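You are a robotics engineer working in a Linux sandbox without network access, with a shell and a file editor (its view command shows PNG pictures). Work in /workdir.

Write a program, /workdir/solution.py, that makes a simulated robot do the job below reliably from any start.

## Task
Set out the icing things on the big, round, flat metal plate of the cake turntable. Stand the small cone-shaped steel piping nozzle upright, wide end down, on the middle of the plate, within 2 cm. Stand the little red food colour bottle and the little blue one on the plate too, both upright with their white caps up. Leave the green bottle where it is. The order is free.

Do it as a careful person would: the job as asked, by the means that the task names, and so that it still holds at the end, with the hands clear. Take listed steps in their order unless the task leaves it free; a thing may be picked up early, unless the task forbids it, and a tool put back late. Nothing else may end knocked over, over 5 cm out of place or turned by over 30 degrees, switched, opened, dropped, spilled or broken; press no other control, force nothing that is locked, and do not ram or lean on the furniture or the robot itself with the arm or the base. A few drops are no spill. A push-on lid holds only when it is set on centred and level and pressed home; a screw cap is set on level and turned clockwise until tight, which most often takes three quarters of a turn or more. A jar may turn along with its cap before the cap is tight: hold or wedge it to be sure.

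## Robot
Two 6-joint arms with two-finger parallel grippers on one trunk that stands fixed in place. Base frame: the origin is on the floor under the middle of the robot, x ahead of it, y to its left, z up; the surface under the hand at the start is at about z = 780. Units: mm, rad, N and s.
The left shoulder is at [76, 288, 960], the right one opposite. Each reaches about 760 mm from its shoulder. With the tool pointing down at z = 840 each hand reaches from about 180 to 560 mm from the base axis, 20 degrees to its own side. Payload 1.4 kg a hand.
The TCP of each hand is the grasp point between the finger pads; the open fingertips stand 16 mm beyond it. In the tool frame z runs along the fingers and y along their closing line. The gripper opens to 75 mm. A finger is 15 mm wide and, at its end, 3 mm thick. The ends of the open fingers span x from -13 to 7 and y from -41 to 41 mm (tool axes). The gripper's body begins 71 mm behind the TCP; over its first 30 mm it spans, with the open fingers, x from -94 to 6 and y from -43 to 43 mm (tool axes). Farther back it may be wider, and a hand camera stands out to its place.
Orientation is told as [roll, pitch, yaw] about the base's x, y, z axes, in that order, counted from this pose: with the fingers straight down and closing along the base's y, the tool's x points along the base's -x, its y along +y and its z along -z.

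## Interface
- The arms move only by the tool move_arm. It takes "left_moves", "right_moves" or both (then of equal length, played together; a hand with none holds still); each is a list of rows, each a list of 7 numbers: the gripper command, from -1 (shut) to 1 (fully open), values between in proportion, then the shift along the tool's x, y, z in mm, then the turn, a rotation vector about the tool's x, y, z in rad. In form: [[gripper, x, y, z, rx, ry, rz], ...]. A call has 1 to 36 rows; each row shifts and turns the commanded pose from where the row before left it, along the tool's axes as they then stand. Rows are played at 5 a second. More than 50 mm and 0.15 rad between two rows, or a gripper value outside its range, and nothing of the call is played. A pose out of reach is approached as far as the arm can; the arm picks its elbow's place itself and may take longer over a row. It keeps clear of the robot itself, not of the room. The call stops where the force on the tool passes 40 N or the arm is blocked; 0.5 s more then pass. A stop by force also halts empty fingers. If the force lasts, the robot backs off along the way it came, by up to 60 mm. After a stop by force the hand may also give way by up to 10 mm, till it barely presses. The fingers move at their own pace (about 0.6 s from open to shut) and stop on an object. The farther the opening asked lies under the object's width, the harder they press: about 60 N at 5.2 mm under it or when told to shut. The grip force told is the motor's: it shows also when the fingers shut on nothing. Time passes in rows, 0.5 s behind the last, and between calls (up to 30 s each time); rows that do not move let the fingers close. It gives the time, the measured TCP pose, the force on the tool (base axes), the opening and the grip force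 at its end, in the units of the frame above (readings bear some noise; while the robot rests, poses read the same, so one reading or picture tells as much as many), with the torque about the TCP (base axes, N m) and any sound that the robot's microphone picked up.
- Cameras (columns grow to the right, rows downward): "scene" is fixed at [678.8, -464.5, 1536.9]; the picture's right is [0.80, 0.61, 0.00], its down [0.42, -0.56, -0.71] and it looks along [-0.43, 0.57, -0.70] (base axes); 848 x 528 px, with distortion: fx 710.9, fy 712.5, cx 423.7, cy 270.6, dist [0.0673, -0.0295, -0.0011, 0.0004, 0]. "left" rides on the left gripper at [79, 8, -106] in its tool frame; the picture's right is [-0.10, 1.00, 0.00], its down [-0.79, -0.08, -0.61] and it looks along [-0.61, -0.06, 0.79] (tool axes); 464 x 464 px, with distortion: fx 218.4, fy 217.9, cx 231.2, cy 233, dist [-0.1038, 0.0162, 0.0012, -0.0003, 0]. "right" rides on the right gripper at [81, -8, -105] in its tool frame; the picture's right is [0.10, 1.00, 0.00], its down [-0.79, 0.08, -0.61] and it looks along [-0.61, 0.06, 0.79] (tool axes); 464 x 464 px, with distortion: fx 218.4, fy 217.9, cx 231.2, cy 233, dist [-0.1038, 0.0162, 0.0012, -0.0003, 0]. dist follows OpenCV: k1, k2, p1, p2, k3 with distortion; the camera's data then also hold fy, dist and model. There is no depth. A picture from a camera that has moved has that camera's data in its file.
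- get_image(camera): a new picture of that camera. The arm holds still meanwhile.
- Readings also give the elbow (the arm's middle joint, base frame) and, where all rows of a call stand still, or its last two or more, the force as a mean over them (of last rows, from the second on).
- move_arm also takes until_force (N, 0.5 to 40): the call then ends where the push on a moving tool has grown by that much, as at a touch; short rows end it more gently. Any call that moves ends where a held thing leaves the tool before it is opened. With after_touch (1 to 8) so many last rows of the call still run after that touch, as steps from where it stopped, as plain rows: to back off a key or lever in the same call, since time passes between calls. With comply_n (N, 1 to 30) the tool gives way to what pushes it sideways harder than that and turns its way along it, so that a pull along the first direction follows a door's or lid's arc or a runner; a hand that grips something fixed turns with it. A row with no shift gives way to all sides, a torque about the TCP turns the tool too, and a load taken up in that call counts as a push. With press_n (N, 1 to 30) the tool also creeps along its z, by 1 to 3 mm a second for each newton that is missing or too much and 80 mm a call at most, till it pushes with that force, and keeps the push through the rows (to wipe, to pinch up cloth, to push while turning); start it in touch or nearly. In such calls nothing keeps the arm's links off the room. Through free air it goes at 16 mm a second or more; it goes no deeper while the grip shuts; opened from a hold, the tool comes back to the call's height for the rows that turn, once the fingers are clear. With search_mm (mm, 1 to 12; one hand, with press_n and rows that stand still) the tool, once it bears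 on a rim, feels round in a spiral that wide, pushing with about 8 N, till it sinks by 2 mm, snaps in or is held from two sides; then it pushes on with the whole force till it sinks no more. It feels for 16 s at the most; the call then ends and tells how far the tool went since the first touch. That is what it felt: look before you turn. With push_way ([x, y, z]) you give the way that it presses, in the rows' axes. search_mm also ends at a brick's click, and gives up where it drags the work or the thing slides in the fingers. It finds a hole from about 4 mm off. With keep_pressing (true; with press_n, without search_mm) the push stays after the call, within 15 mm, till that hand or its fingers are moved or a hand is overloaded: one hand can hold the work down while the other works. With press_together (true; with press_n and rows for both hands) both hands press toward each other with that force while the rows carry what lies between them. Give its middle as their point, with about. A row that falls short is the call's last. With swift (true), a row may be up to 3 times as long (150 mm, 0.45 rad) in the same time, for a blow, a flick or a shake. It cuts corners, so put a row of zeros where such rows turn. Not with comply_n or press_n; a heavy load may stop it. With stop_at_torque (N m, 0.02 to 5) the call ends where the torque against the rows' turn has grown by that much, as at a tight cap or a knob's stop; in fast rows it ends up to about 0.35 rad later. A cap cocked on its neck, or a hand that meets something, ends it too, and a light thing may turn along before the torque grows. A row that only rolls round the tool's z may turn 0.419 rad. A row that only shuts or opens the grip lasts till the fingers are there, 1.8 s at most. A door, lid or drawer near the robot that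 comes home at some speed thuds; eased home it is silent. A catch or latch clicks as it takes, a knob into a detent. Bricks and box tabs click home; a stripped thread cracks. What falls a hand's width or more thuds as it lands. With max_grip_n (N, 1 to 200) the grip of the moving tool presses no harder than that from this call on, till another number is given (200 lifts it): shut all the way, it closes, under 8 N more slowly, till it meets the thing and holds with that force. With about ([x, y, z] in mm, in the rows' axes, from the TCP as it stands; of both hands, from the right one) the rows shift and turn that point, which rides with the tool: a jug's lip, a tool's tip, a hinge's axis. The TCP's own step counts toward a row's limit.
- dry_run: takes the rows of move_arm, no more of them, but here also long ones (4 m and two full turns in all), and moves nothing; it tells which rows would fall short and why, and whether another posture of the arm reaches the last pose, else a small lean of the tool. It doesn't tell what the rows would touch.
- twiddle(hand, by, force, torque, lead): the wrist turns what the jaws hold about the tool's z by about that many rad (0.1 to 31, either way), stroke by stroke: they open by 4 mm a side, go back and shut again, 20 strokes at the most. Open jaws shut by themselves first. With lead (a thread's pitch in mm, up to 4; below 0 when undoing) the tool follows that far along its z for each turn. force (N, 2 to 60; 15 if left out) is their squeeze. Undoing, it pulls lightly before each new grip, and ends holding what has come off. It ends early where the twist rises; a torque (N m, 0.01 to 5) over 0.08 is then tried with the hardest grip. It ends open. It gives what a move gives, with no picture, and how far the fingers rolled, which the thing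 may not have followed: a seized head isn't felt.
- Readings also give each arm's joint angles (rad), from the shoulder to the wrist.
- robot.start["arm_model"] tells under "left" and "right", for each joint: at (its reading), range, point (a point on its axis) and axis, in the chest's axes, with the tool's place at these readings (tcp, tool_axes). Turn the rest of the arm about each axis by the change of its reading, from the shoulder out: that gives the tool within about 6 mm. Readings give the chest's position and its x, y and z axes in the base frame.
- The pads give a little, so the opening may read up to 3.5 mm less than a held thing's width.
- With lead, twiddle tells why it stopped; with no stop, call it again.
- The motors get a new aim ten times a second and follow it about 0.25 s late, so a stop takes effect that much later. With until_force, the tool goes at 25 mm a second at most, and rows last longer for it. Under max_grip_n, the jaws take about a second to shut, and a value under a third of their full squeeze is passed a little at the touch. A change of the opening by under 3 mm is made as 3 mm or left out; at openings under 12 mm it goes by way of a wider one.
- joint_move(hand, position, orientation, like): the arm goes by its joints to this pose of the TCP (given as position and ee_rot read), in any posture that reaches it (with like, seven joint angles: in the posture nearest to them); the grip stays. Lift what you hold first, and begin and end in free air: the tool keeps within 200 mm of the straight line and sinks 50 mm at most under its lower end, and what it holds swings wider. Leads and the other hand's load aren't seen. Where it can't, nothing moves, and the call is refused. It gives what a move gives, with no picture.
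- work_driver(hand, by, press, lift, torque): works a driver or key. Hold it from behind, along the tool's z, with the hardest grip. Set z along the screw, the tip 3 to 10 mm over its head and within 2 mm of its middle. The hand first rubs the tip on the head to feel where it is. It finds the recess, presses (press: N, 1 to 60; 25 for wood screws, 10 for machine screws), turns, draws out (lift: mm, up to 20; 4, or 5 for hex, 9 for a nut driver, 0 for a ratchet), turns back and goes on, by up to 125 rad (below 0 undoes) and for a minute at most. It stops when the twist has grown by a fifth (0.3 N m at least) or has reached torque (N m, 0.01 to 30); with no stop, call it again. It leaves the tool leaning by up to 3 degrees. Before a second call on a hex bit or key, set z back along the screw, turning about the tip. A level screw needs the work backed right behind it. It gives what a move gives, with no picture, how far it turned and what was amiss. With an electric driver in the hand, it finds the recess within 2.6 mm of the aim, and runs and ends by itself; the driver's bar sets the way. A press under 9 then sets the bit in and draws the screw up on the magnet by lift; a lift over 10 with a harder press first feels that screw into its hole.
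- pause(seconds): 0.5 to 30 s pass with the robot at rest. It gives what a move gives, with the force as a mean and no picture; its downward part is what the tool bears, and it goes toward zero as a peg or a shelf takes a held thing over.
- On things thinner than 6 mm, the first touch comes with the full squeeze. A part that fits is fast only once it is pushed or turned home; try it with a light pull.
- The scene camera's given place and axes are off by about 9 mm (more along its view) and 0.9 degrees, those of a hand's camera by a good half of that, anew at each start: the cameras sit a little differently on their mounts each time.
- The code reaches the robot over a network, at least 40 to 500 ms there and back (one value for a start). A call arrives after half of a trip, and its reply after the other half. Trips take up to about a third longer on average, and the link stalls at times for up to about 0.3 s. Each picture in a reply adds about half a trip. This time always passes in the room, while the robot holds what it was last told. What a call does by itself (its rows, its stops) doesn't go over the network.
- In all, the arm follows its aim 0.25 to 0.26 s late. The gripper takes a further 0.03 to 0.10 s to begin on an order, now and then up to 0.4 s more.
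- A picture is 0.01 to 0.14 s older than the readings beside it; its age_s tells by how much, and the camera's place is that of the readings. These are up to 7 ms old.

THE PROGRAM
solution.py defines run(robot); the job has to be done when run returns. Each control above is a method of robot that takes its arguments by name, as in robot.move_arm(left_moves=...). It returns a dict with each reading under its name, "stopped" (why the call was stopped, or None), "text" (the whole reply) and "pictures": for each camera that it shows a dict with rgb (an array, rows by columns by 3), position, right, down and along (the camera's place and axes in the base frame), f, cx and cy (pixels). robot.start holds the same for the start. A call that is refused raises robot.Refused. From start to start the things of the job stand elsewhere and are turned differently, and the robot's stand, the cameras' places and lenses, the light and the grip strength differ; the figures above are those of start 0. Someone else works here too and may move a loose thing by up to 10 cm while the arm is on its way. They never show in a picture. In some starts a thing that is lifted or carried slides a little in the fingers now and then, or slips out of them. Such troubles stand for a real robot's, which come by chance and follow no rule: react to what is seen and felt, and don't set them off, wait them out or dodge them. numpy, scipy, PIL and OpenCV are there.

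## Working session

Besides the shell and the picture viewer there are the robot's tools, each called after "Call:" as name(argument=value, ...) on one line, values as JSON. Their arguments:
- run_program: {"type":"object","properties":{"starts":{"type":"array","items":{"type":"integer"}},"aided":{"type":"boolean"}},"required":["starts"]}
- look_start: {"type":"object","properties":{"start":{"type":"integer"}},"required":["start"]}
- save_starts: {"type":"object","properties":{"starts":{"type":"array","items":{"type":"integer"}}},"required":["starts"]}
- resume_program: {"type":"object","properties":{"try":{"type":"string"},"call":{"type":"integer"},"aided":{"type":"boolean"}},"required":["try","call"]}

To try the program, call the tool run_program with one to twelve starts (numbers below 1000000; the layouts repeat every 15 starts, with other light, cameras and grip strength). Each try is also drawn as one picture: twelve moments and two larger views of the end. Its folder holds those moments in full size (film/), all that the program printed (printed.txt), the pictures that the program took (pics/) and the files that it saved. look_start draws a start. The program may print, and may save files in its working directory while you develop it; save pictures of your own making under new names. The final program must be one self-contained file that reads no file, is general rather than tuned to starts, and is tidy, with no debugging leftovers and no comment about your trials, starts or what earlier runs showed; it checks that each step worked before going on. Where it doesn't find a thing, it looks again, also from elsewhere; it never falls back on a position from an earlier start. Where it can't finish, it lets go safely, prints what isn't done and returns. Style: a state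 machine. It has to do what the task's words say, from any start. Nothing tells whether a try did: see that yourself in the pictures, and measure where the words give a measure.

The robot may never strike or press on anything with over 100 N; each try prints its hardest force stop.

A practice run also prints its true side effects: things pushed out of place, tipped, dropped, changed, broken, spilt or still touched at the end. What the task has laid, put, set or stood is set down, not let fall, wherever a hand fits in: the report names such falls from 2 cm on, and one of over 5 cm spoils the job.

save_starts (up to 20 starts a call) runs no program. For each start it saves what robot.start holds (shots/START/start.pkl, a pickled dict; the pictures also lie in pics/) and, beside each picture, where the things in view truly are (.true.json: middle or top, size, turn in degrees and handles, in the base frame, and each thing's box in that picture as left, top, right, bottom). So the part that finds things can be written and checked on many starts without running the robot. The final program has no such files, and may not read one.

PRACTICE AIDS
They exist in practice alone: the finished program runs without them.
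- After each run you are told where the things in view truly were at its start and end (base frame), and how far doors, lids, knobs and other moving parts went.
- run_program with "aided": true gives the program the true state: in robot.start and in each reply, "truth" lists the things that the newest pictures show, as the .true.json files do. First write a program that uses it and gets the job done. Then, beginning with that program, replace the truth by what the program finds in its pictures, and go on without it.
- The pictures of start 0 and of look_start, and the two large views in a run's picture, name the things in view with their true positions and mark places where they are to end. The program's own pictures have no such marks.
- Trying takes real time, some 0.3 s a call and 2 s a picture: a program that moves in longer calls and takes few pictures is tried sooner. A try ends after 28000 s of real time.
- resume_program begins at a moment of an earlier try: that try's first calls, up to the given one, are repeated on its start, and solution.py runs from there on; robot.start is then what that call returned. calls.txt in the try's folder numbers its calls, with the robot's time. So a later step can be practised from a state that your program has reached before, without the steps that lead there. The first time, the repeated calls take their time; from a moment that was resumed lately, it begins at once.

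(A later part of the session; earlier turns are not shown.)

Call:
run_program(starts=[185,186,187,188,189,190,191,192,193,194,195,196])

```text
start 185: the program ran to its end; ended at 124 s after 80 calls; force stops 0; side effects: none; picture: runs/045_start185/film.png
truly, at the start (base frame, mm): piping nozzle middle [367.0, -29.0, 801.0], turned 81.0 degrees; cake turntable plate top top [520.0, 154.0, 874.0], turned 90.0 degrees; food colour bottle middle [317.0, -34.0, 817.0], turned -138.0 degrees; food colour bottle middle [516.0, -110.0, 817.0], turned -92.0 degrees; oil dish middle [420.0, -460.0, 798.0], turned 90.0 degrees; table drawer seven middle [503.0, -367.0, 671.0], slid to 0.0 (shut 0.0, open 270.0); small baking tin middle [640.0, -460.0, 787.0], turned 90.0 degrees; cake turntable plate middle [520.0, 154.0, 868.0], turned to -0.0 degrees (shut 0.0, open 360.0); cake turntable middle [520.0, 154.0, 820.0], turned -90.0 degrees; food colour bottle middle [700.0, -86.0, 817.0], turned 90.0 degrees; table drawer eight middle [503.0, 40.0, 671.0], slid to 0.0 (shut 0.0, open 270.0); pastry brush middle [800.0, -300.0, 785.0], turned 90.0 degrees
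truly, at the end (base frame, mm): piping nozzle middle [521.0, 155.0, 895.0], turned 76.0 degrees; cake turntable plate top top [520.0, 154.0, 874.0], turned 93.0 degrees; food colour bottle middle [453.0, 150.0, 911.0], turned -94.0 degrees; food colour bottle middle [524.0, 88.0, 911.0], turned -68.0 degrees; oil dish middle [420.0, -460.0, 798.0], turned 90.0 degrees; dumpling wrapper press middle [545.0, 500.0, 808.0], turned -90.0 degrees; cake turntable plate middle [520.0, 154.0, 868.0], turned to 2.5 degrees (shut 0.0, open 360.0); cake turntable middle [520.0, 154.0, 820.0], turned -90.0 degrees; small baking tin middle [640.0, -460.0, 787.0], turned 90.0 degrees; dumpling wrapper press lever middle [691.0, 500.0, 948.0], turned to 100.0 degrees (shut 0.0, open 100.0)
truly, parts that move: table drawer seven slides from 0 (shut) to 270 (open) mm: 0 at the start, 0 to 0 on the way, 0 at the end; cake turntable plate turns from 0 (shut) to 360 (open) degrees: -0 at the start, -0 to 2.5 on the way, 2.5 at the end; table drawer eight slides from 0 (shut) to 270 (open) mm: 0 at the start, 0 to 0 on the way, 0 at the end; dumpling wrapper press lever turns from 0 (shut) to 100 (open) degrees: 100 at the start, 100 to 100 on the way, 100 at the end

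start 186: the program ran to its end; ended at 131 s after 78 calls; force stops 0; side effects: none; picture: runs/045_start186/film.png
truly, at the start (base frame, mm): piping nozzle middle [353.0, 221.0, 801.0], turned 12.0 degrees; cake turntable plate top top [480.0, 150.0, 874.0], turned 90.0 degrees; food colour bottle middle [365.0, 39.0, 817.0], turned -63.0 degrees; food colour bottle middle [656.0, 80.0, 817.0], turned -2.0 degrees; oil dish middle [420.0, -410.0, 798.0], turned 90.0 degrees; cake turntable plate middle [480.0, 150.0, 868.0], turned to -0.0 degrees (shut 0.0, open 360.0); small baking tin middle [640.0, -410.0, 787.0], turned 90.0 degrees; cake turntable middle [480.0, 150.0, 820.0], turned -90.0 degrees; food colour bottle middle [660.0, -90.0, 817.0], turned 90.0 degrees; pastry brush middle [800.0, -250.0, 785.0], turned 90.0 degrees
truly, at the end (base frame, mm): piping nozzle middle [479.0, 148.0, 895.0], turned -30.0 degrees; cake turntable plate top top [480.0, 150.0, 874.0], turned 92.0 degrees; food colour bottle middle [430.0, 116.0, 911.0], turned -50.0 degrees; food colour bottle middle [517.0, 92.0, 911.0], turned -15.0 degrees; oil dish middle [420.0, -410.0, 798.0], turned 90.0 degrees; cake turntable plate middle [480.0, 150.0, 868.0], turned to 2.4 degrees (shut 0.0, open 360.0); cake turntable middle [480.0, 150.0, 820.0], turned -90.0 degrees; dumpling wrapper press middle [545.0, 550.0, 808.0], turned -90.0 degrees; small baking tin middle [640.0, -410.0, 787.0], turned 90.0 degrees
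truly, parts that move: cake turntable plate turns from 0 (shut) to 360 (open) degrees: -0 at the start, -3.7 to 2.4 on the way, 2.4 at the end; table drawer eight slides from 0 (shut) to 270 (open) mm: 0 at the start, 0 to 0 on the way, 0 at the end; dumpling wrapper press lever turns from 0 (shut) to 100 (open) degrees: 100 at the start, 100 to 100 on the way, 100 at the end; table drawer nine slides from 0 (shut) to 270 (open) mm: 0 at the start, 0 to 0 on the way, 0 at the end; butane stove cartridge lever slides from 0 (shut) to 52 (open) mm: 0 at the start, 0 to 0 on the way, 0 at the end

start 187: the program ran to its end; ended at 151 s after 79 calls; force stops 0; side effects: none; picture: runs/045_start187/film.png
truly, at the start (base frame, mm): piping nozzle middle [375.0, 120.0, 801.0], turned 51.0 degrees; cake turntable plate top top [623.0, 100.0, 874.0], turned 90.0 degrees; food colour bottle middle [553.0, -43.0, 817.0], turned -110.0 degrees; food colour bottle middle [666.0, -76.0, 817.0], turned 76.0 degrees; oil dish middle [470.0, -460.0, 798.0], turned 90.0 degrees; small baking tin middle [690.0, -460.0, 787.0], turned 90.0 degrees; cake turntable plate middle [623.0, 100.0, 868.0], turned to -0.0 degrees (shut 0.0, open 360.0); cake turntable middle [623.0, 100.0, 820.0], turned -90.0 degrees
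truly, at the end (base frame, mm): piping nozzle middle [627.0, 99.0, 895.0], turned 66.0 degrees; cake turntable plate top top [623.0, 100.0, 874.0], turned 92.0 degrees; food colour bottle middle [571.0, 68.0, 911.0], turned -131.0 degrees; food colour bottle middle [629.0, 35.0, 911.0], turned 70.0 degrees; oil dish middle [470.0, -460.0, 798.0], turned 90.0 degrees; dumpling wrapper press middle [595.0, 500.0, 808.0], turned -90.0 degrees; table drawer seven middle [553.0, -367.0, 671.0], slid to 0.0 (shut 0.0, open 270.0)
truly, parts that move: cake turntable plate turns from 0 (shut) to 360 (open) degrees: -0 at the start, -0.6 to 2.4 on the way, 2.4 at the end; table drawer eight slides from 0 (shut) to 270 (open) mm: 0 at the start, 0 to 0 on the way, 0 at the end; table drawer seven slides from 0 (shut) to 270 (open) mm: 0 at the start, 0 to 0 on the way, 0 at the end; table drawer nine slides from 0 (shut) to 270 (open) mm: 0 at the start, 0 to 0 on the way, 0 at the end; dumpling wrapper press lever turns from 0 (shut) to 100 (open) degrees: 100 at the start, 100 to 100 on the way, 100 at the end

start 188: the program ran to its end; ended at 125 s after 79 calls; force stops 0; side effects: none; picture: runs/045_start188/film.png
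truly, at the start (base frame, mm): piping nozzle middle [499.0, -31.0, 801.0], turned 7.0 degrees; cake turntable plate top top [643.0, 100.0, 874.0], turned 90.0 degrees; food colour bottle middle [439.0, -146.0, 817.0], turned 174.0 degrees; food colour bottle middle [632.0, -161.0, 817.0], turned -107.0 degrees; cake turntable plate middle [643.0, 100.0, 868.0], turned to -0.0 degrees (shut 0.0, open 360.0)
truly, at the end (base frame, mm): piping nozzle middle [648.0, 97.0, 895.0], turned -17.0 degrees; cake turntable plate top top [643.0, 100.0, 874.0], turned 91.0 degrees; food colour bottle middle [579.0, 96.0, 911.0], turned -161.0 degrees; food colour bottle middle [611.0, 46.0, 911.0], turned -82.0 degrees; oil dish middle [470.0, -460.0, 798.0], turned 90.0 degrees; dumpling wrapper press middle [595.0, 500.0, 808.0], turned -90.0 degrees; table drawer seven middle [553.0, -367.0, 671.0], slid to 0.0 (shut 0.0, open 270.0)
truly, parts that move: cake turntable plate turns from 0 (shut) to 360 (open) degrees: -0 at the start, -0.2 to 0.8 on the way, 0.8 at the end; table drawer seven slides from 0 (shut) to 270 (open) mm: 0 at the start, 0 to 0 on the way, 0 at the end; table drawer eight slides from 0 (shut) to 270 (open) mm: 0 at the start, 0 to 0 on the way, 0 at the end; dumpling wrapper press lever turns from 0 (shut) to 100 (open) degrees: 100 at the start, 100 to 100 on the way, 100 at the end; table drawer nine slides from 0 (shut) to 270 (open) mm: 0 at the start, 0 to 0 on the way, 0 at the end

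start 189: the program ran to its end; ended at 143 s after 80 calls; force stops 0; side effects: none; picture: runs/045_start189/film.png
truly, at the start (base frame, mm): piping nozzle middle [367.0, 219.0, 801.0], turned 114.0 degrees; cake turntable plate top top [488.0, 150.0, 874.0], turned 90.0 degrees; food colour bottle middle [357.0, -109.0, 817.0], turned -117.0 degrees; food colour bottle middle [453.0, -46.0, 817.0], turned -151.0 degrees; oil dish middle [420.0, -410.0, 798.0], turned 90.0 degrees; small baking tin middle [640.0, -410.0, 787.0], turned 90.0 degrees; food colour bottle middle [668.0, -90.0, 817.0], turned 90.0 degrees; dumpling wrapper press middle [545.0, 550.0, 808.0], turned -90.0 degrees; pastry brush middle [800.0, -250.0, 785.0], turned 90.0 degrees
truly, at the end (base frame, mm): piping nozzle middle [492.0, 148.0, 895.0], turned 153.0 degrees; cake turntable plate top top [488.0, 150.0, 874.0], turned 93.0 degrees; food colour bottle middle [422.0, 146.0, 911.0], turned -73.0 degrees; food colour bottle middle [491.0, 83.0, 911.0], turned -146.0 degrees; oil dish middle [420.0, -410.0, 798.0], turned 90.0 degrees; cake turntable plate middle [488.0, 150.0, 868.0], turned to 2.9 degrees (shut 0.0, open 360.0); dumpling wrapper press middle [545.0, 550.0, 808.0], turned -90.0 degrees; cake turntable middle [488.0, 150.0, 820.0], turned -90.0 degrees; small baking tin middle [640.0, -410.0, 787.0], turned 90.0 degrees; dumpling wrapper press lever middle [691.0, 550.0, 948.0], turned to 100.0 degrees (shut 0.0, open 100.0)
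truly, parts that move: cake turntable plate turns from 0 (shut) to 360 (open) degrees: -0 at the start, -0.1 to 2.9 on the way, 2.9 at the end; table drawer nine slides from 0 (shut) to 270 (open) mm: 0 at the start, 0 to 0 on the way, 0 at the end; dumpling wrapper press lever turns from 0 (shut) to 100 (open) degrees: 100 at the start, 100 to 100 on the way, 100 at the end

start 190: the program ran to its end; ended at 151 s after 95 calls; force stops 0; side effects: none; picture: runs/045_start190/film.png
truly, at the start (base frame, mm): piping nozzle middle [423.0, 9.0, 801.0], turned -144.0 degrees; cake turntable plate top top [570.0, 25.0, 874.0], turned 90.0 degrees; food colour bottle middle [376.0, -97.0, 817.0], turned -160.0 degrees; food colour bottle middle [594.0, -257.0, 817.0], turned -37.0 degrees; cake turntable plate middle [570.0, 25.0, 868.0], turned to -0.0 degrees (shut 0.0, open 360.0); dumpling wrapper press middle [595.0, 500.0, 808.0], turned -90.0 degrees; cake turntable middle [570.0, 25.0, 820.0], turned -90.0 degrees
truly, at the end (base frame, mm): piping nozzle middle [573.0, 28.0, 895.0], turned -108.0 degrees; cake turntable plate top top [570.0, 25.0, 874.0], turned 96.0 degrees; food colour bottle middle [510.0, 22.0, 911.0], turned -124.0 degrees; food colour bottle middle [575.0, -41.0, 911.0], turned -8.0 degrees; oil dish middle [470.0, -460.0, 798.0], turned 90.0 degrees; dumpling wrapper press middle [595.0, 500.0, 808.0], turned -90.0 degrees; table drawer seven middle [553.0, -367.0, 671.0], slid to 0.0 (shut 0.0, open 270.0)
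truly, parts that move: cake turntable plate turns from 0 (shut) to 360 (open) degrees: -0 at the start, -0 to 6.2 on the way, 6.2 at the end; table drawer nine slides from 0 (shut) to 270 (open) mm: 0 at the start, 0 to 0 on the way, 0 at the end; table drawer eight slides from 0 (shut) to 270 (open) mm: 0 at the start, 0 to 0 on the way, 0 at the end; table drawer seven slides from 0 (shut) to 270 (open) mm: 0 at the start, 0 to 0 on the way, 0 at the end

start 191: the program ran to its end; ended at 125 s after 78 calls; force stops 0; side effects: none; picture: runs/045_start191/film.png
truly, at the start (base frame, mm): piping nozzle middle [362.0, 39.0, 801.0], turned 23.0 degrees; cake turntable plate top top [570.0, 90.0, 874.0], turned 90.0 degrees; food colour bottle middle [416.0, -92.0, 817.0], turned -165.0 degrees; food colour bottle middle [757.0, -106.0, 817.0], turned -169.0 degrees; oil dish middle [470.0, -410.0, 798.0], turned 90.0 degrees; cake turntable plate middle [570.0, 90.0, 868.0], turned to -0.0 degrees (shut 0.0, open 360.0); cake turntable middle [570.0, 90.0, 820.0], turned -90.0 degrees; small baking tin middle [690.0, -410.0, 787.0], turned 90.0 degrees; dumpling wrapper press middle [595.0, 550.0, 808.0], turned -90.0 degrees; food colour bottle middle [750.0, -150.0, 817.0], turned 90.0 degrees; dumpling wrapper press lever middle [741.0, 550.0, 948.0], turned to 100.0 degrees (shut 0.0, open 100.0)
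truly, at the end (base frame, mm): piping nozzle middle [575.0, 90.0, 895.0], turned 69.0 degrees; cake turntable plate top top [570.0, 90.0, 874.0], turned 94.0 degrees; food colour bottle middle [510.0, 84.0, 911.0], turned -138.0 degrees; food colour bottle middle [572.0, 24.0, 911.0], turned -138.0 degrees; oil dish middle [470.0, -410.0, 798.0], turned 90.0 degrees; dumpling wrapper press middle [595.0, 550.0, 808.0], turned -90.0 degrees; cake turntable plate middle [570.0, 90.0, 868.0], turned to 3.9 degrees (shut 0.0, open 360.0); table drawer seven middle [553.0, -317.0, 671.0], slid to 0.0 (shut 0.0, open 270.0)
truly, parts that move: cake turntable plate turns from 0 (shut) to 360 (open) degrees: -0 at the start, -0.1 to 3.9 on the way, 3.9 at the end; dumpling wrapper press lever turns from 0 (shut) to 100 (open) degrees: 100 at the start, 100 to 100 on the way, 100 at the end; butane stove cartridge lever slides from 0 (shut) to 52 (open) mm: 0 at the start, 0 to 0 on the way, 0 at the end; table drawer seven slides from 0 (shut) to 270 (open) mm: 0 at the start, 0 to 0 on the way, 0 at the end

start 192: the program ran to its end; ended at 172 s after 87 calls; force stops 0; side effects: none; picture: runs/045_start192/film.png
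truly, at the start (base frame, mm): piping nozzle middle [333.0, 158.0, 801.0], turned 36.0 degrees; cake turntable plate top top [483.0, 150.0, 874.0], turned 90.0 degrees; food colour bottle middle [387.0, -31.0, 817.0], turned -146.0 degrees; food colour bottle middle [464.0, -58.0, 817.0], turned -63.0 degrees; oil dish middle [420.0, -410.0, 798.0], turned 90.0 degrees; cake turntable plate middle [483.0, 150.0, 868.0], turned to -0.0 degrees (shut 0.0, open 360.0); small baking tin middle [640.0, -410.0, 787.0], turned 90.0 degrees; cake turntable middle [483.0, 150.0, 820.0], turned -90.0 degrees
truly, at the end (base frame, mm): piping nozzle middle [487.0, 151.0, 895.0], turned 68.0 degrees; cake turntable plate top top [483.0, 150.0, 874.0], turned 95.0 degrees; food colour bottle middle [415.0, 142.0, 911.0], turned -125.0 degrees; food colour bottle middle [494.0, 88.0, 911.0], turned -32.0 degrees; oil dish middle [420.0, -410.0, 798.0], turned 90.0 degrees; cake turntable plate middle [483.0, 150.0, 868.0], turned to 5.2 degrees (shut 0.0, open 360.0); cake turntable middle [483.0, 150.0, 820.0], turned -90.0 degrees; dumpling wrapper press middle [545.0, 550.0, 808.0], turned -90.0 degrees; small baking tin middle [640.0, -410.0, 787.0], turned 90.0 degrees; dumpling wrapper press lever middle [691.0, 550.0, 948.0], turned to 100.0 degrees (shut 0.0, open 100.0)
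truly, parts that move: cake turntable plate turns from 0 (shut) to 360 (open) degrees: -0 at the start, -0.2 to 5.2 on the way, 5.2 at the end; table drawer eight slides from 0 (shut) to 270 (open) mm: 0 at the start, 0 to 0 on the way, 0 at the end; table drawer seven slides from 0 (shut) to 270 (open) mm: 0 at the start, 0 to 0 on the way, 0 at the end; dumpling wrapper press lever turns from 0 (shut) to 100 (open) degrees: 100 at the start, 100 to 100 on the way, 100 at the end

start 193: the program ran to its end; ended at 149 s after 82 calls; force stops 0; side effects: none; picture: runs/045_start193/film.png
truly, at the start (base frame, mm): piping nozzle middle [343.0, 215.0, 801.0], turned 75.0 degrees; cake turntable plate top top [520.0, 189.0, 874.0], turned 90.0 degrees; food colour bottle middle [373.0, 7.0, 817.0], turned -151.0 degrees; food colour bottle middle [676.0, -103.0, 817.0], turned -59.0 degrees; oil dish middle [420.0, -410.0, 798.0], turned 90.0 degrees; small baking tin middle [640.0, -410.0, 787.0], turned 90.0 degrees; cake turntable plate middle [520.0, 189.0, 868.0], turned to -0.0 degrees (shut 0.0, open 360.0); cake turntable middle [520.0, 189.0, 820.0], turned -90.0 degrees; food colour bottle middle [700.0, -51.0, 817.0], turned 90.0 degrees; pastry brush middle [800.0, -250.0, 785.0], turned 90.0 degrees
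truly, at the end (base frame, mm): piping nozzle middle [524.0, 187.0, 895.0], turned 112.0 degrees; cake turntable plate top top [520.0, 189.0, 874.0], turned 96.0 degrees; food colour bottle middle [465.0, 150.0, 911.0], turned -102.0 degrees; food colour bottle middle [522.0, 126.0, 911.0], turned -38.0 degrees; oil dish middle [420.0, -410.0, 798.0], turned 90.0 degrees; cake turntable plate middle [520.0, 189.0, 868.0], turned to 6.3 degrees (shut 0.0, open 360.0); cake turntable middle [520.0, 189.0, 820.0], turned -90.0 degrees; dumpling wrapper press middle [545.0, 550.0, 808.0], turned -90.0 degrees; small baking tin middle [640.0, -410.0, 787.0], turned 90.0 degrees
truly, parts that move: cake turntable plate turns from 0 (shut) to 360 (open) degrees: -0 at the start, -0 to 6.3 on the way, 6.3 at the end; table drawer eight slides from 0 (shut) to 270 (open) mm: 0 at the start, 0 to 0 on the way, 0 at the end; table drawer seven slides from 0 (shut) to 270 (open) mm: 0 at the start, 0 to 0 on the way, 0 at the end; dumpling wrapper press lever turns from 0 (shut) to 100 (open) degrees: 100 at the start, 100 to 100 on the way, 100 at the end

start 194: the program ran to its end; ended at 242 s after 132 calls; force stops 0; side effects: none; picture: runs/045_start194/film.png
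truly, at the start (base frame, mm): piping nozzle middle [303.0, 110.0, 801.0], turned 61.0 degrees; cake turntable plate top top [438.0, 100.0, 874.0], turned 90.0 degrees; food colour bottle middle [287.0, 4.0, 817.0], turned 89.0 degrees; food colour bottle middle [537.0, -91.0, 817.0], turned 146.0 degrees; oil dish middle [370.0, -460.0, 798.0], turned 90.0 degrees; cake turntable plate middle [438.0, 100.0, 868.0], turned to -0.0 degrees (shut 0.0, open 360.0); small baking tin middle [590.0, -460.0, 787.0], turned 90.0 degrees; cake turntable middle [438.0, 100.0, 820.0], turned -90.0 degrees; pastry brush middle [750.0, -300.0, 785.0], turned 90.0 degrees; chocolate sauce bottle middle [738.0, -50.0, 859.0], turned 90.0 degrees; lid middle [738.0, -50.0, 950.0], turned 90.0 degrees
truly, at the end (base frame, mm): piping nozzle middle [436.0, 103.0, 895.0], turned -170.0 degrees; cake turntable plate top top [438.0, 100.0, 874.0], turned 93.0 degrees; food colour bottle middle [371.0, 95.0, 911.0], turned -146.0 degrees; food colour bottle middle [442.0, 34.0, 911.0], turned 176.0 degrees; oil dish middle [370.0, -460.0, 798.0], turned 90.0 degrees; dumpling wrapper press middle [495.0, 500.0, 808.0], turned -90.0 degrees; cake turntable plate middle [438.0, 100.0, 868.0], turned to 3.0 degrees (shut 0.0, open 360.0); dumpling wrapper press lever middle [641.0, 500.0, 948.0], turned to 100.0 degrees (shut 0.0, open 100.0); small baking tin middle [590.0, -460.0, 787.0], turned 90.0 degrees; cake turntable middle [438.0, 100.0, 820.0], turned -90.0 degrees
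truly, parts that move: cake turntable plate turns from 0 (shut) to 360 (open) degrees: -0 at the start, -1.2 to 3 on the way, 3 at the end; dumpling wrapper press lever turns from 0 (shut) to 100 (open) degrees: 100 at the start, 100 to 100 on the way, 100 at the end
CARRY: no clear way
CARRY: no clear way
CARRY: no clear way
CARRY: no clear way

start 195: the program ran to its end; ended at 135 s after 81 calls; force stops 0; side effects: none; picture: runs/045_start195/film.png
truly, at the start (base frame, mm): piping nozzle middle [332.0, 170.0, 801.0], turned -122.0 degrees; cake turntable plate top top [488.0, 100.0, 874.0], turned 90.0 degrees; food colour bottle middle [334.0, -56.0, 817.0], turned 160.0 degrees; food colour bottle middle [571.0, -23.0, 817.0], turned 172.0 degrees; oil dish middle [420.0, -460.0, 798.0], turned 90.0 degrees; cake turntable plate middle [488.0, 100.0, 868.0], turned to -0.0 degrees (shut 0.0, open 360.0); small baking tin middle [640.0, -460.0, 787.0], turned 90.0 degrees; food colour bottle middle [668.0, -140.0, 817.0], turned 90.0 degrees; cake turntable middle [488.0, 100.0, 820.0], turned -90.0 degrees; pastry brush middle [800.0, -300.0, 785.0], turned 90.0 degrees
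truly, at the end (base frame, mm): piping nozzle middle [493.0, 97.0, 895.0], turned -92.0 degrees; cake turntable plate top top [488.0, 100.0, 874.0], turned 90.0 degrees; food colour bottle middle [421.0, 102.0, 911.0], turned 177.0 degrees; food colour bottle middle [452.0, 46.0, 911.0], turned -170.0 degrees; oil dish middle [420.0, -460.0, 798.0], turned 90.0 degrees; dumpling wrapper press middle [545.0, 500.0, 808.0], turned -90.0 degrees; cake turntable plate middle [488.0, 100.0, 868.0], turned to -0.3 degrees (shut 0.0, open 360.0); cake turntable middle [488.0, 100.0, 820.0], turned -90.0 degrees; dumpling wrapper press lever middle [691.0, 500.0, 948.0], turned to 100.0 degrees (shut 0.0, open 100.0); small baking tin middle [640.0, -460.0, 787.0], turned 90.0 degrees
truly, parts that move: cake turntable plate turns from 0 (shut) to 360 (open) degrees: -0 at the start, -0.3 to 2.5 on the way, -0.3 at the end; table drawer eight slides from 0 (shut) to 270 (open) mm: 0 at the start, 0 to 0 on the way, 0 at the end; table drawer seven slides from 0 (shut) to 270 (open) mm: 0 at the start, 0 to 0 on the way, 0 at the end; table drawer nine slides from 0 (shut) to 270 (open) mm: 0 at the start, 0 to 0 on the way, 0 at the end; dumpling wrapper press lever turns from 0 (shut) to 100 (open) degrees: 100 at the start, 100 to 100 on the way, 100 at the end

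start 196: the program ran to its end; ended at 157 s after 90 calls; force stops 0; side effects: none; picture: runs/045_start196/film.png
truly, at the start (base frame, mm): piping nozzle middle [410.0, 34.0, 801.0], turned -93.0 degrees; cake turntable plate top top [520.0, -4.0, 874.0], turned 90.0 degrees; food colour bottle middle [428.0, -283.0, 817.0], turned -106.0 degrees; food colour bottle middle [640.0, -187.0, 817.0], turned -83.0 degrees; cake turntable plate middle [520.0, -4.0, 868.0], turned to -0.0 degrees (shut 0.0, open 360.0); dumpling wrapper press middle [545.0, 450.0, 808.0], turned -90.0 degrees; cake turntable middle [520.0, -4.0, 820.0], turned -90.0 degrees; dumpling wrapper press lever middle [691.0, 450.0, 948.0], turned to 100.0 degrees (shut 0.0, open 100.0)
truly, at the end (base frame, mm): piping nozzle middle [523.0, 2.0, 895.0], turned 38.0 degrees; cake turntable plate top top [520.0, -4.0, 874.0], turned 95.0 degrees; food colour bottle middle [468.0, -41.0, 911.0], turned -64.0 degrees; food colour bottle middle [560.0, -59.0, 911.0], turned -47.0 degrees; oil dish middle [420.0, -510.0, 798.0], turned 90.0 degrees; dumpling wrapper press middle [545.0, 450.0, 808.0], turned -90.0 degrees; table drawer nine middle [503.0, 397.0, 671.0], slid to 0.0 (shut 0.0, open 270.0); small baking tin middle [640.0, -510.0, 787.0], turned 90.0 degrees; dumpling wrapper press lever middle [691.0, 450.0, 948.0], turned to 100.0 degrees (shut 0.0, open 100.0)
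truly, parts that move: cake turntable plate turns from 0 (shut) to 360 (open) degrees: -0 at the start, -1.2 to 4.8 on the way, 4.8 at the end; dumpling wrapper press lever turns from 0 (shut) to 100 (open) degrees: 100 at the start, 100 to 100 on the way, 100 at the end; table drawer nine slides from 0 (shut) to 270 (open) mm: 0 at the start, 0 to 0 on the way, 0 at the end
```

View /workdir/runs/045_start194/film.png

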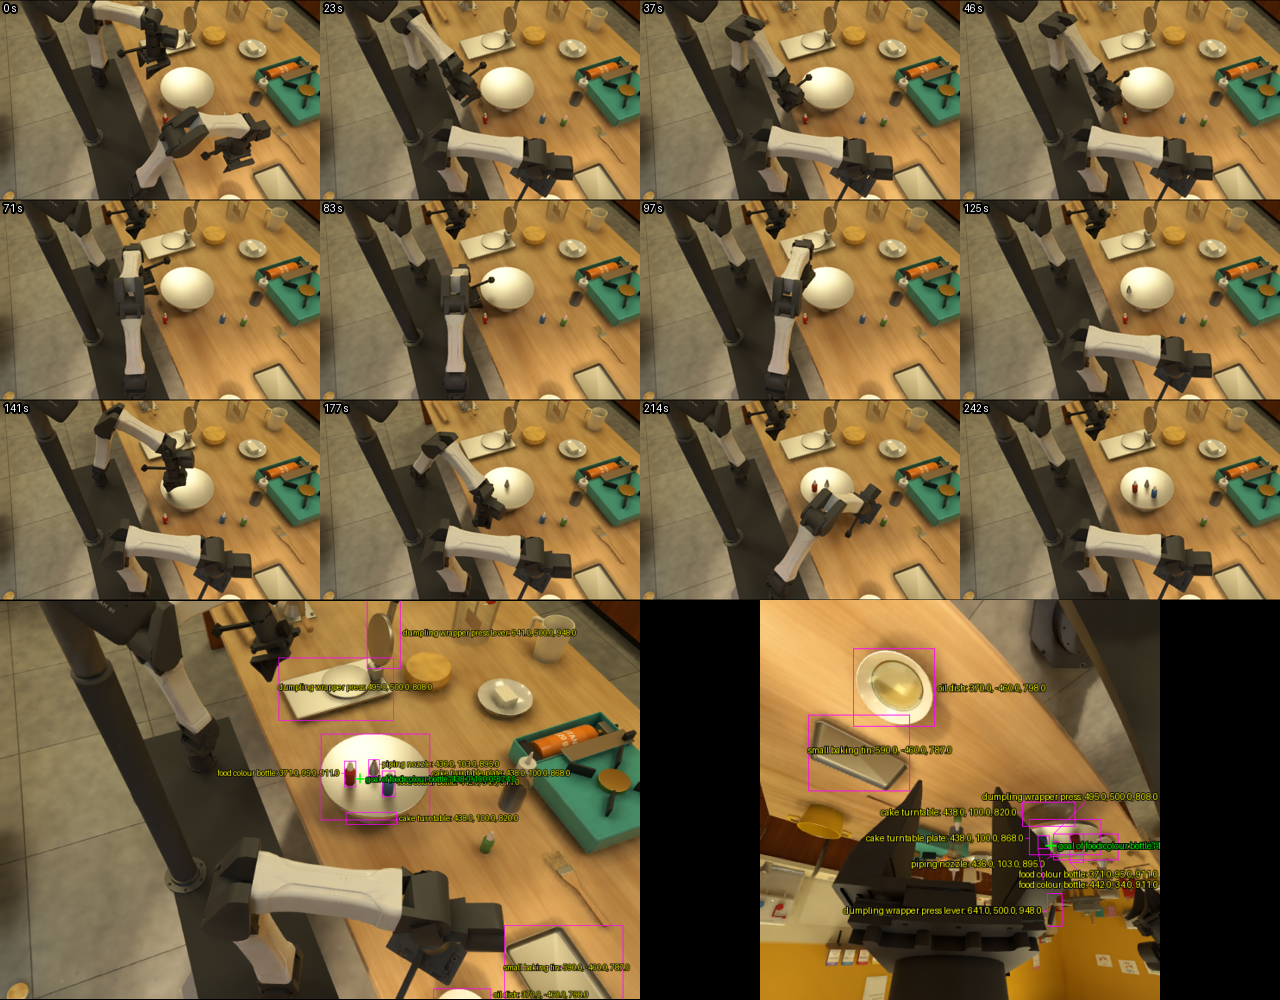

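```bash
cd /workdir && awk '{printf "%s:%s%s ", $1, int($2), ($4=="get_image"?"i":"")}' runs/045_start194/calls.txt | cut -c1-900; echo; ls runs/045_start194/pics/*.png | xargs -n1 basename | sed 's/.png//' | tr '\n' ' '
```

```text
1:5 2:8 3:8i 4:11 5:12i 6:23 7:23i 8:25 9:26i 10:26i 11:27i 12:29 13:30 14:31 15:31i 16:35 17:36 18:36i 19:38 20:38i 21:39 22:39i 23:40 24:40i 25:42 26:43 27:44 28:46 29:53 30:53i 31:56 32:56i 33:64 34:71 35:71i 36:73 37:73i 38:77 39:77i 40:77i 41:78i 42:80 43:81 44:82 45:83 46:84 47:84i 48:87 49:88 50:89i 51:97 52:102 53:103 54:103i 55:104 56:106 57:107 58:108 59:109 60:111 61:111i 62:125 63:128 64:129i 65:130 66:131i 67:132 68:134 69:134 70:135 71:136i 72:139 73:140 74:140i 75:143 76:144 77:144i 78:145 79:147 80:148 81:149 82:150 83:151 84:153 85:153i 86:165 87:166i 88:168 89:168i 90:170 91:171 92:172 93:172i 94:175 95:177 96:177i 97:184 98:186 99:186i 100:187 101:189 102:190 103:191 104:192 105:194 106:194i 107:202 108:207 109:207i 110:209 111:209i 112:211 113:212 114:213 115:213i 116:217 117:218 118:218i 119:222 120:224 121:224i 122:226 123:227 124:228 125:230 126:230 127:232 128:234

000_left 000_right 000_scene 004_left 007_left 010_left 012_left 013_scene 014_right 018_left 022_scene 024_scene 026_scene 028_scene 036_left 038_left 043_right 045_right 048_right 049_scene 050_left 057_right 061_scene 067_right 075_right 079_left 081_left 087_left 091_scene 094_left 103_left 106_left 108_left 112_left 116_scene 119_left 127_left 131_right 133_right 138_right 141_scene 144_right 153_right 155_right 
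```

```bash
cd /workdir && md5sum solution.py solution_042.py && wc -l solution.py && python3 -c "import ast;ast.parse(open('solution.py').read());print('parses')" && grep -nE "open\(|pickle|truth|\.true|imwrite|np\.(save|load)|start ?[0-9]+" solution.py; ls
```

```text
ef1f88bf19efdd73c8a1b2f5a5992ce4  solution.py
ef1f88bf19efdd73c8a1b2f5a5992ce4  solution_042.py
2056 solution.py
parses
1175:    def is_open(self, q, gap, load=None, margin=12):
1256:            return self.is_open(q, gap, load, margin)
1558:                if room.is_open(q, FULL_GAP, margin=30):
1829:            if aside is not None and room.is_open(aside, gap) and room.route(q, aside, gap):
base.py
build.sh
calib.pkl
calib0.py
calib1.py
col0.py
crops.py
dev.py
fing0.py
fing1.py
lg.sh
over.py
pics
prog.py
replay.py
resid.py
runs
sheet.py
shots
show.py
smoke.py
solution.py
solution_042.py
src
src_v1
src_v2
src_v3
src_v4
src_v5
start0
t_aims.py
t_body.py
t_col.py
t_col2.py
t_col3.py
t_col4.py
t_col5.py
t_col6.py
t_creep.py
t_dry.py
t_edge.py
t_held.py
t_hole.py
t_hole2.py
t_init.py
t_late.py
t_lie.py
t_lie2.py
t_lieplan.py
t_map.py
t_moves.py
t_opts.py
t_opts2.py
t_plan.py
t_plan2.py
t_plan3.py
t_pull.py
t_pull2.py
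t_rel.py
t_scene.py
t_sink.py
t_slide.py
t_sync.py
t_vis0.py
t_wb.py
t_wb2.py
t_wb3.py
t_wood.py
v
vis0.py
```

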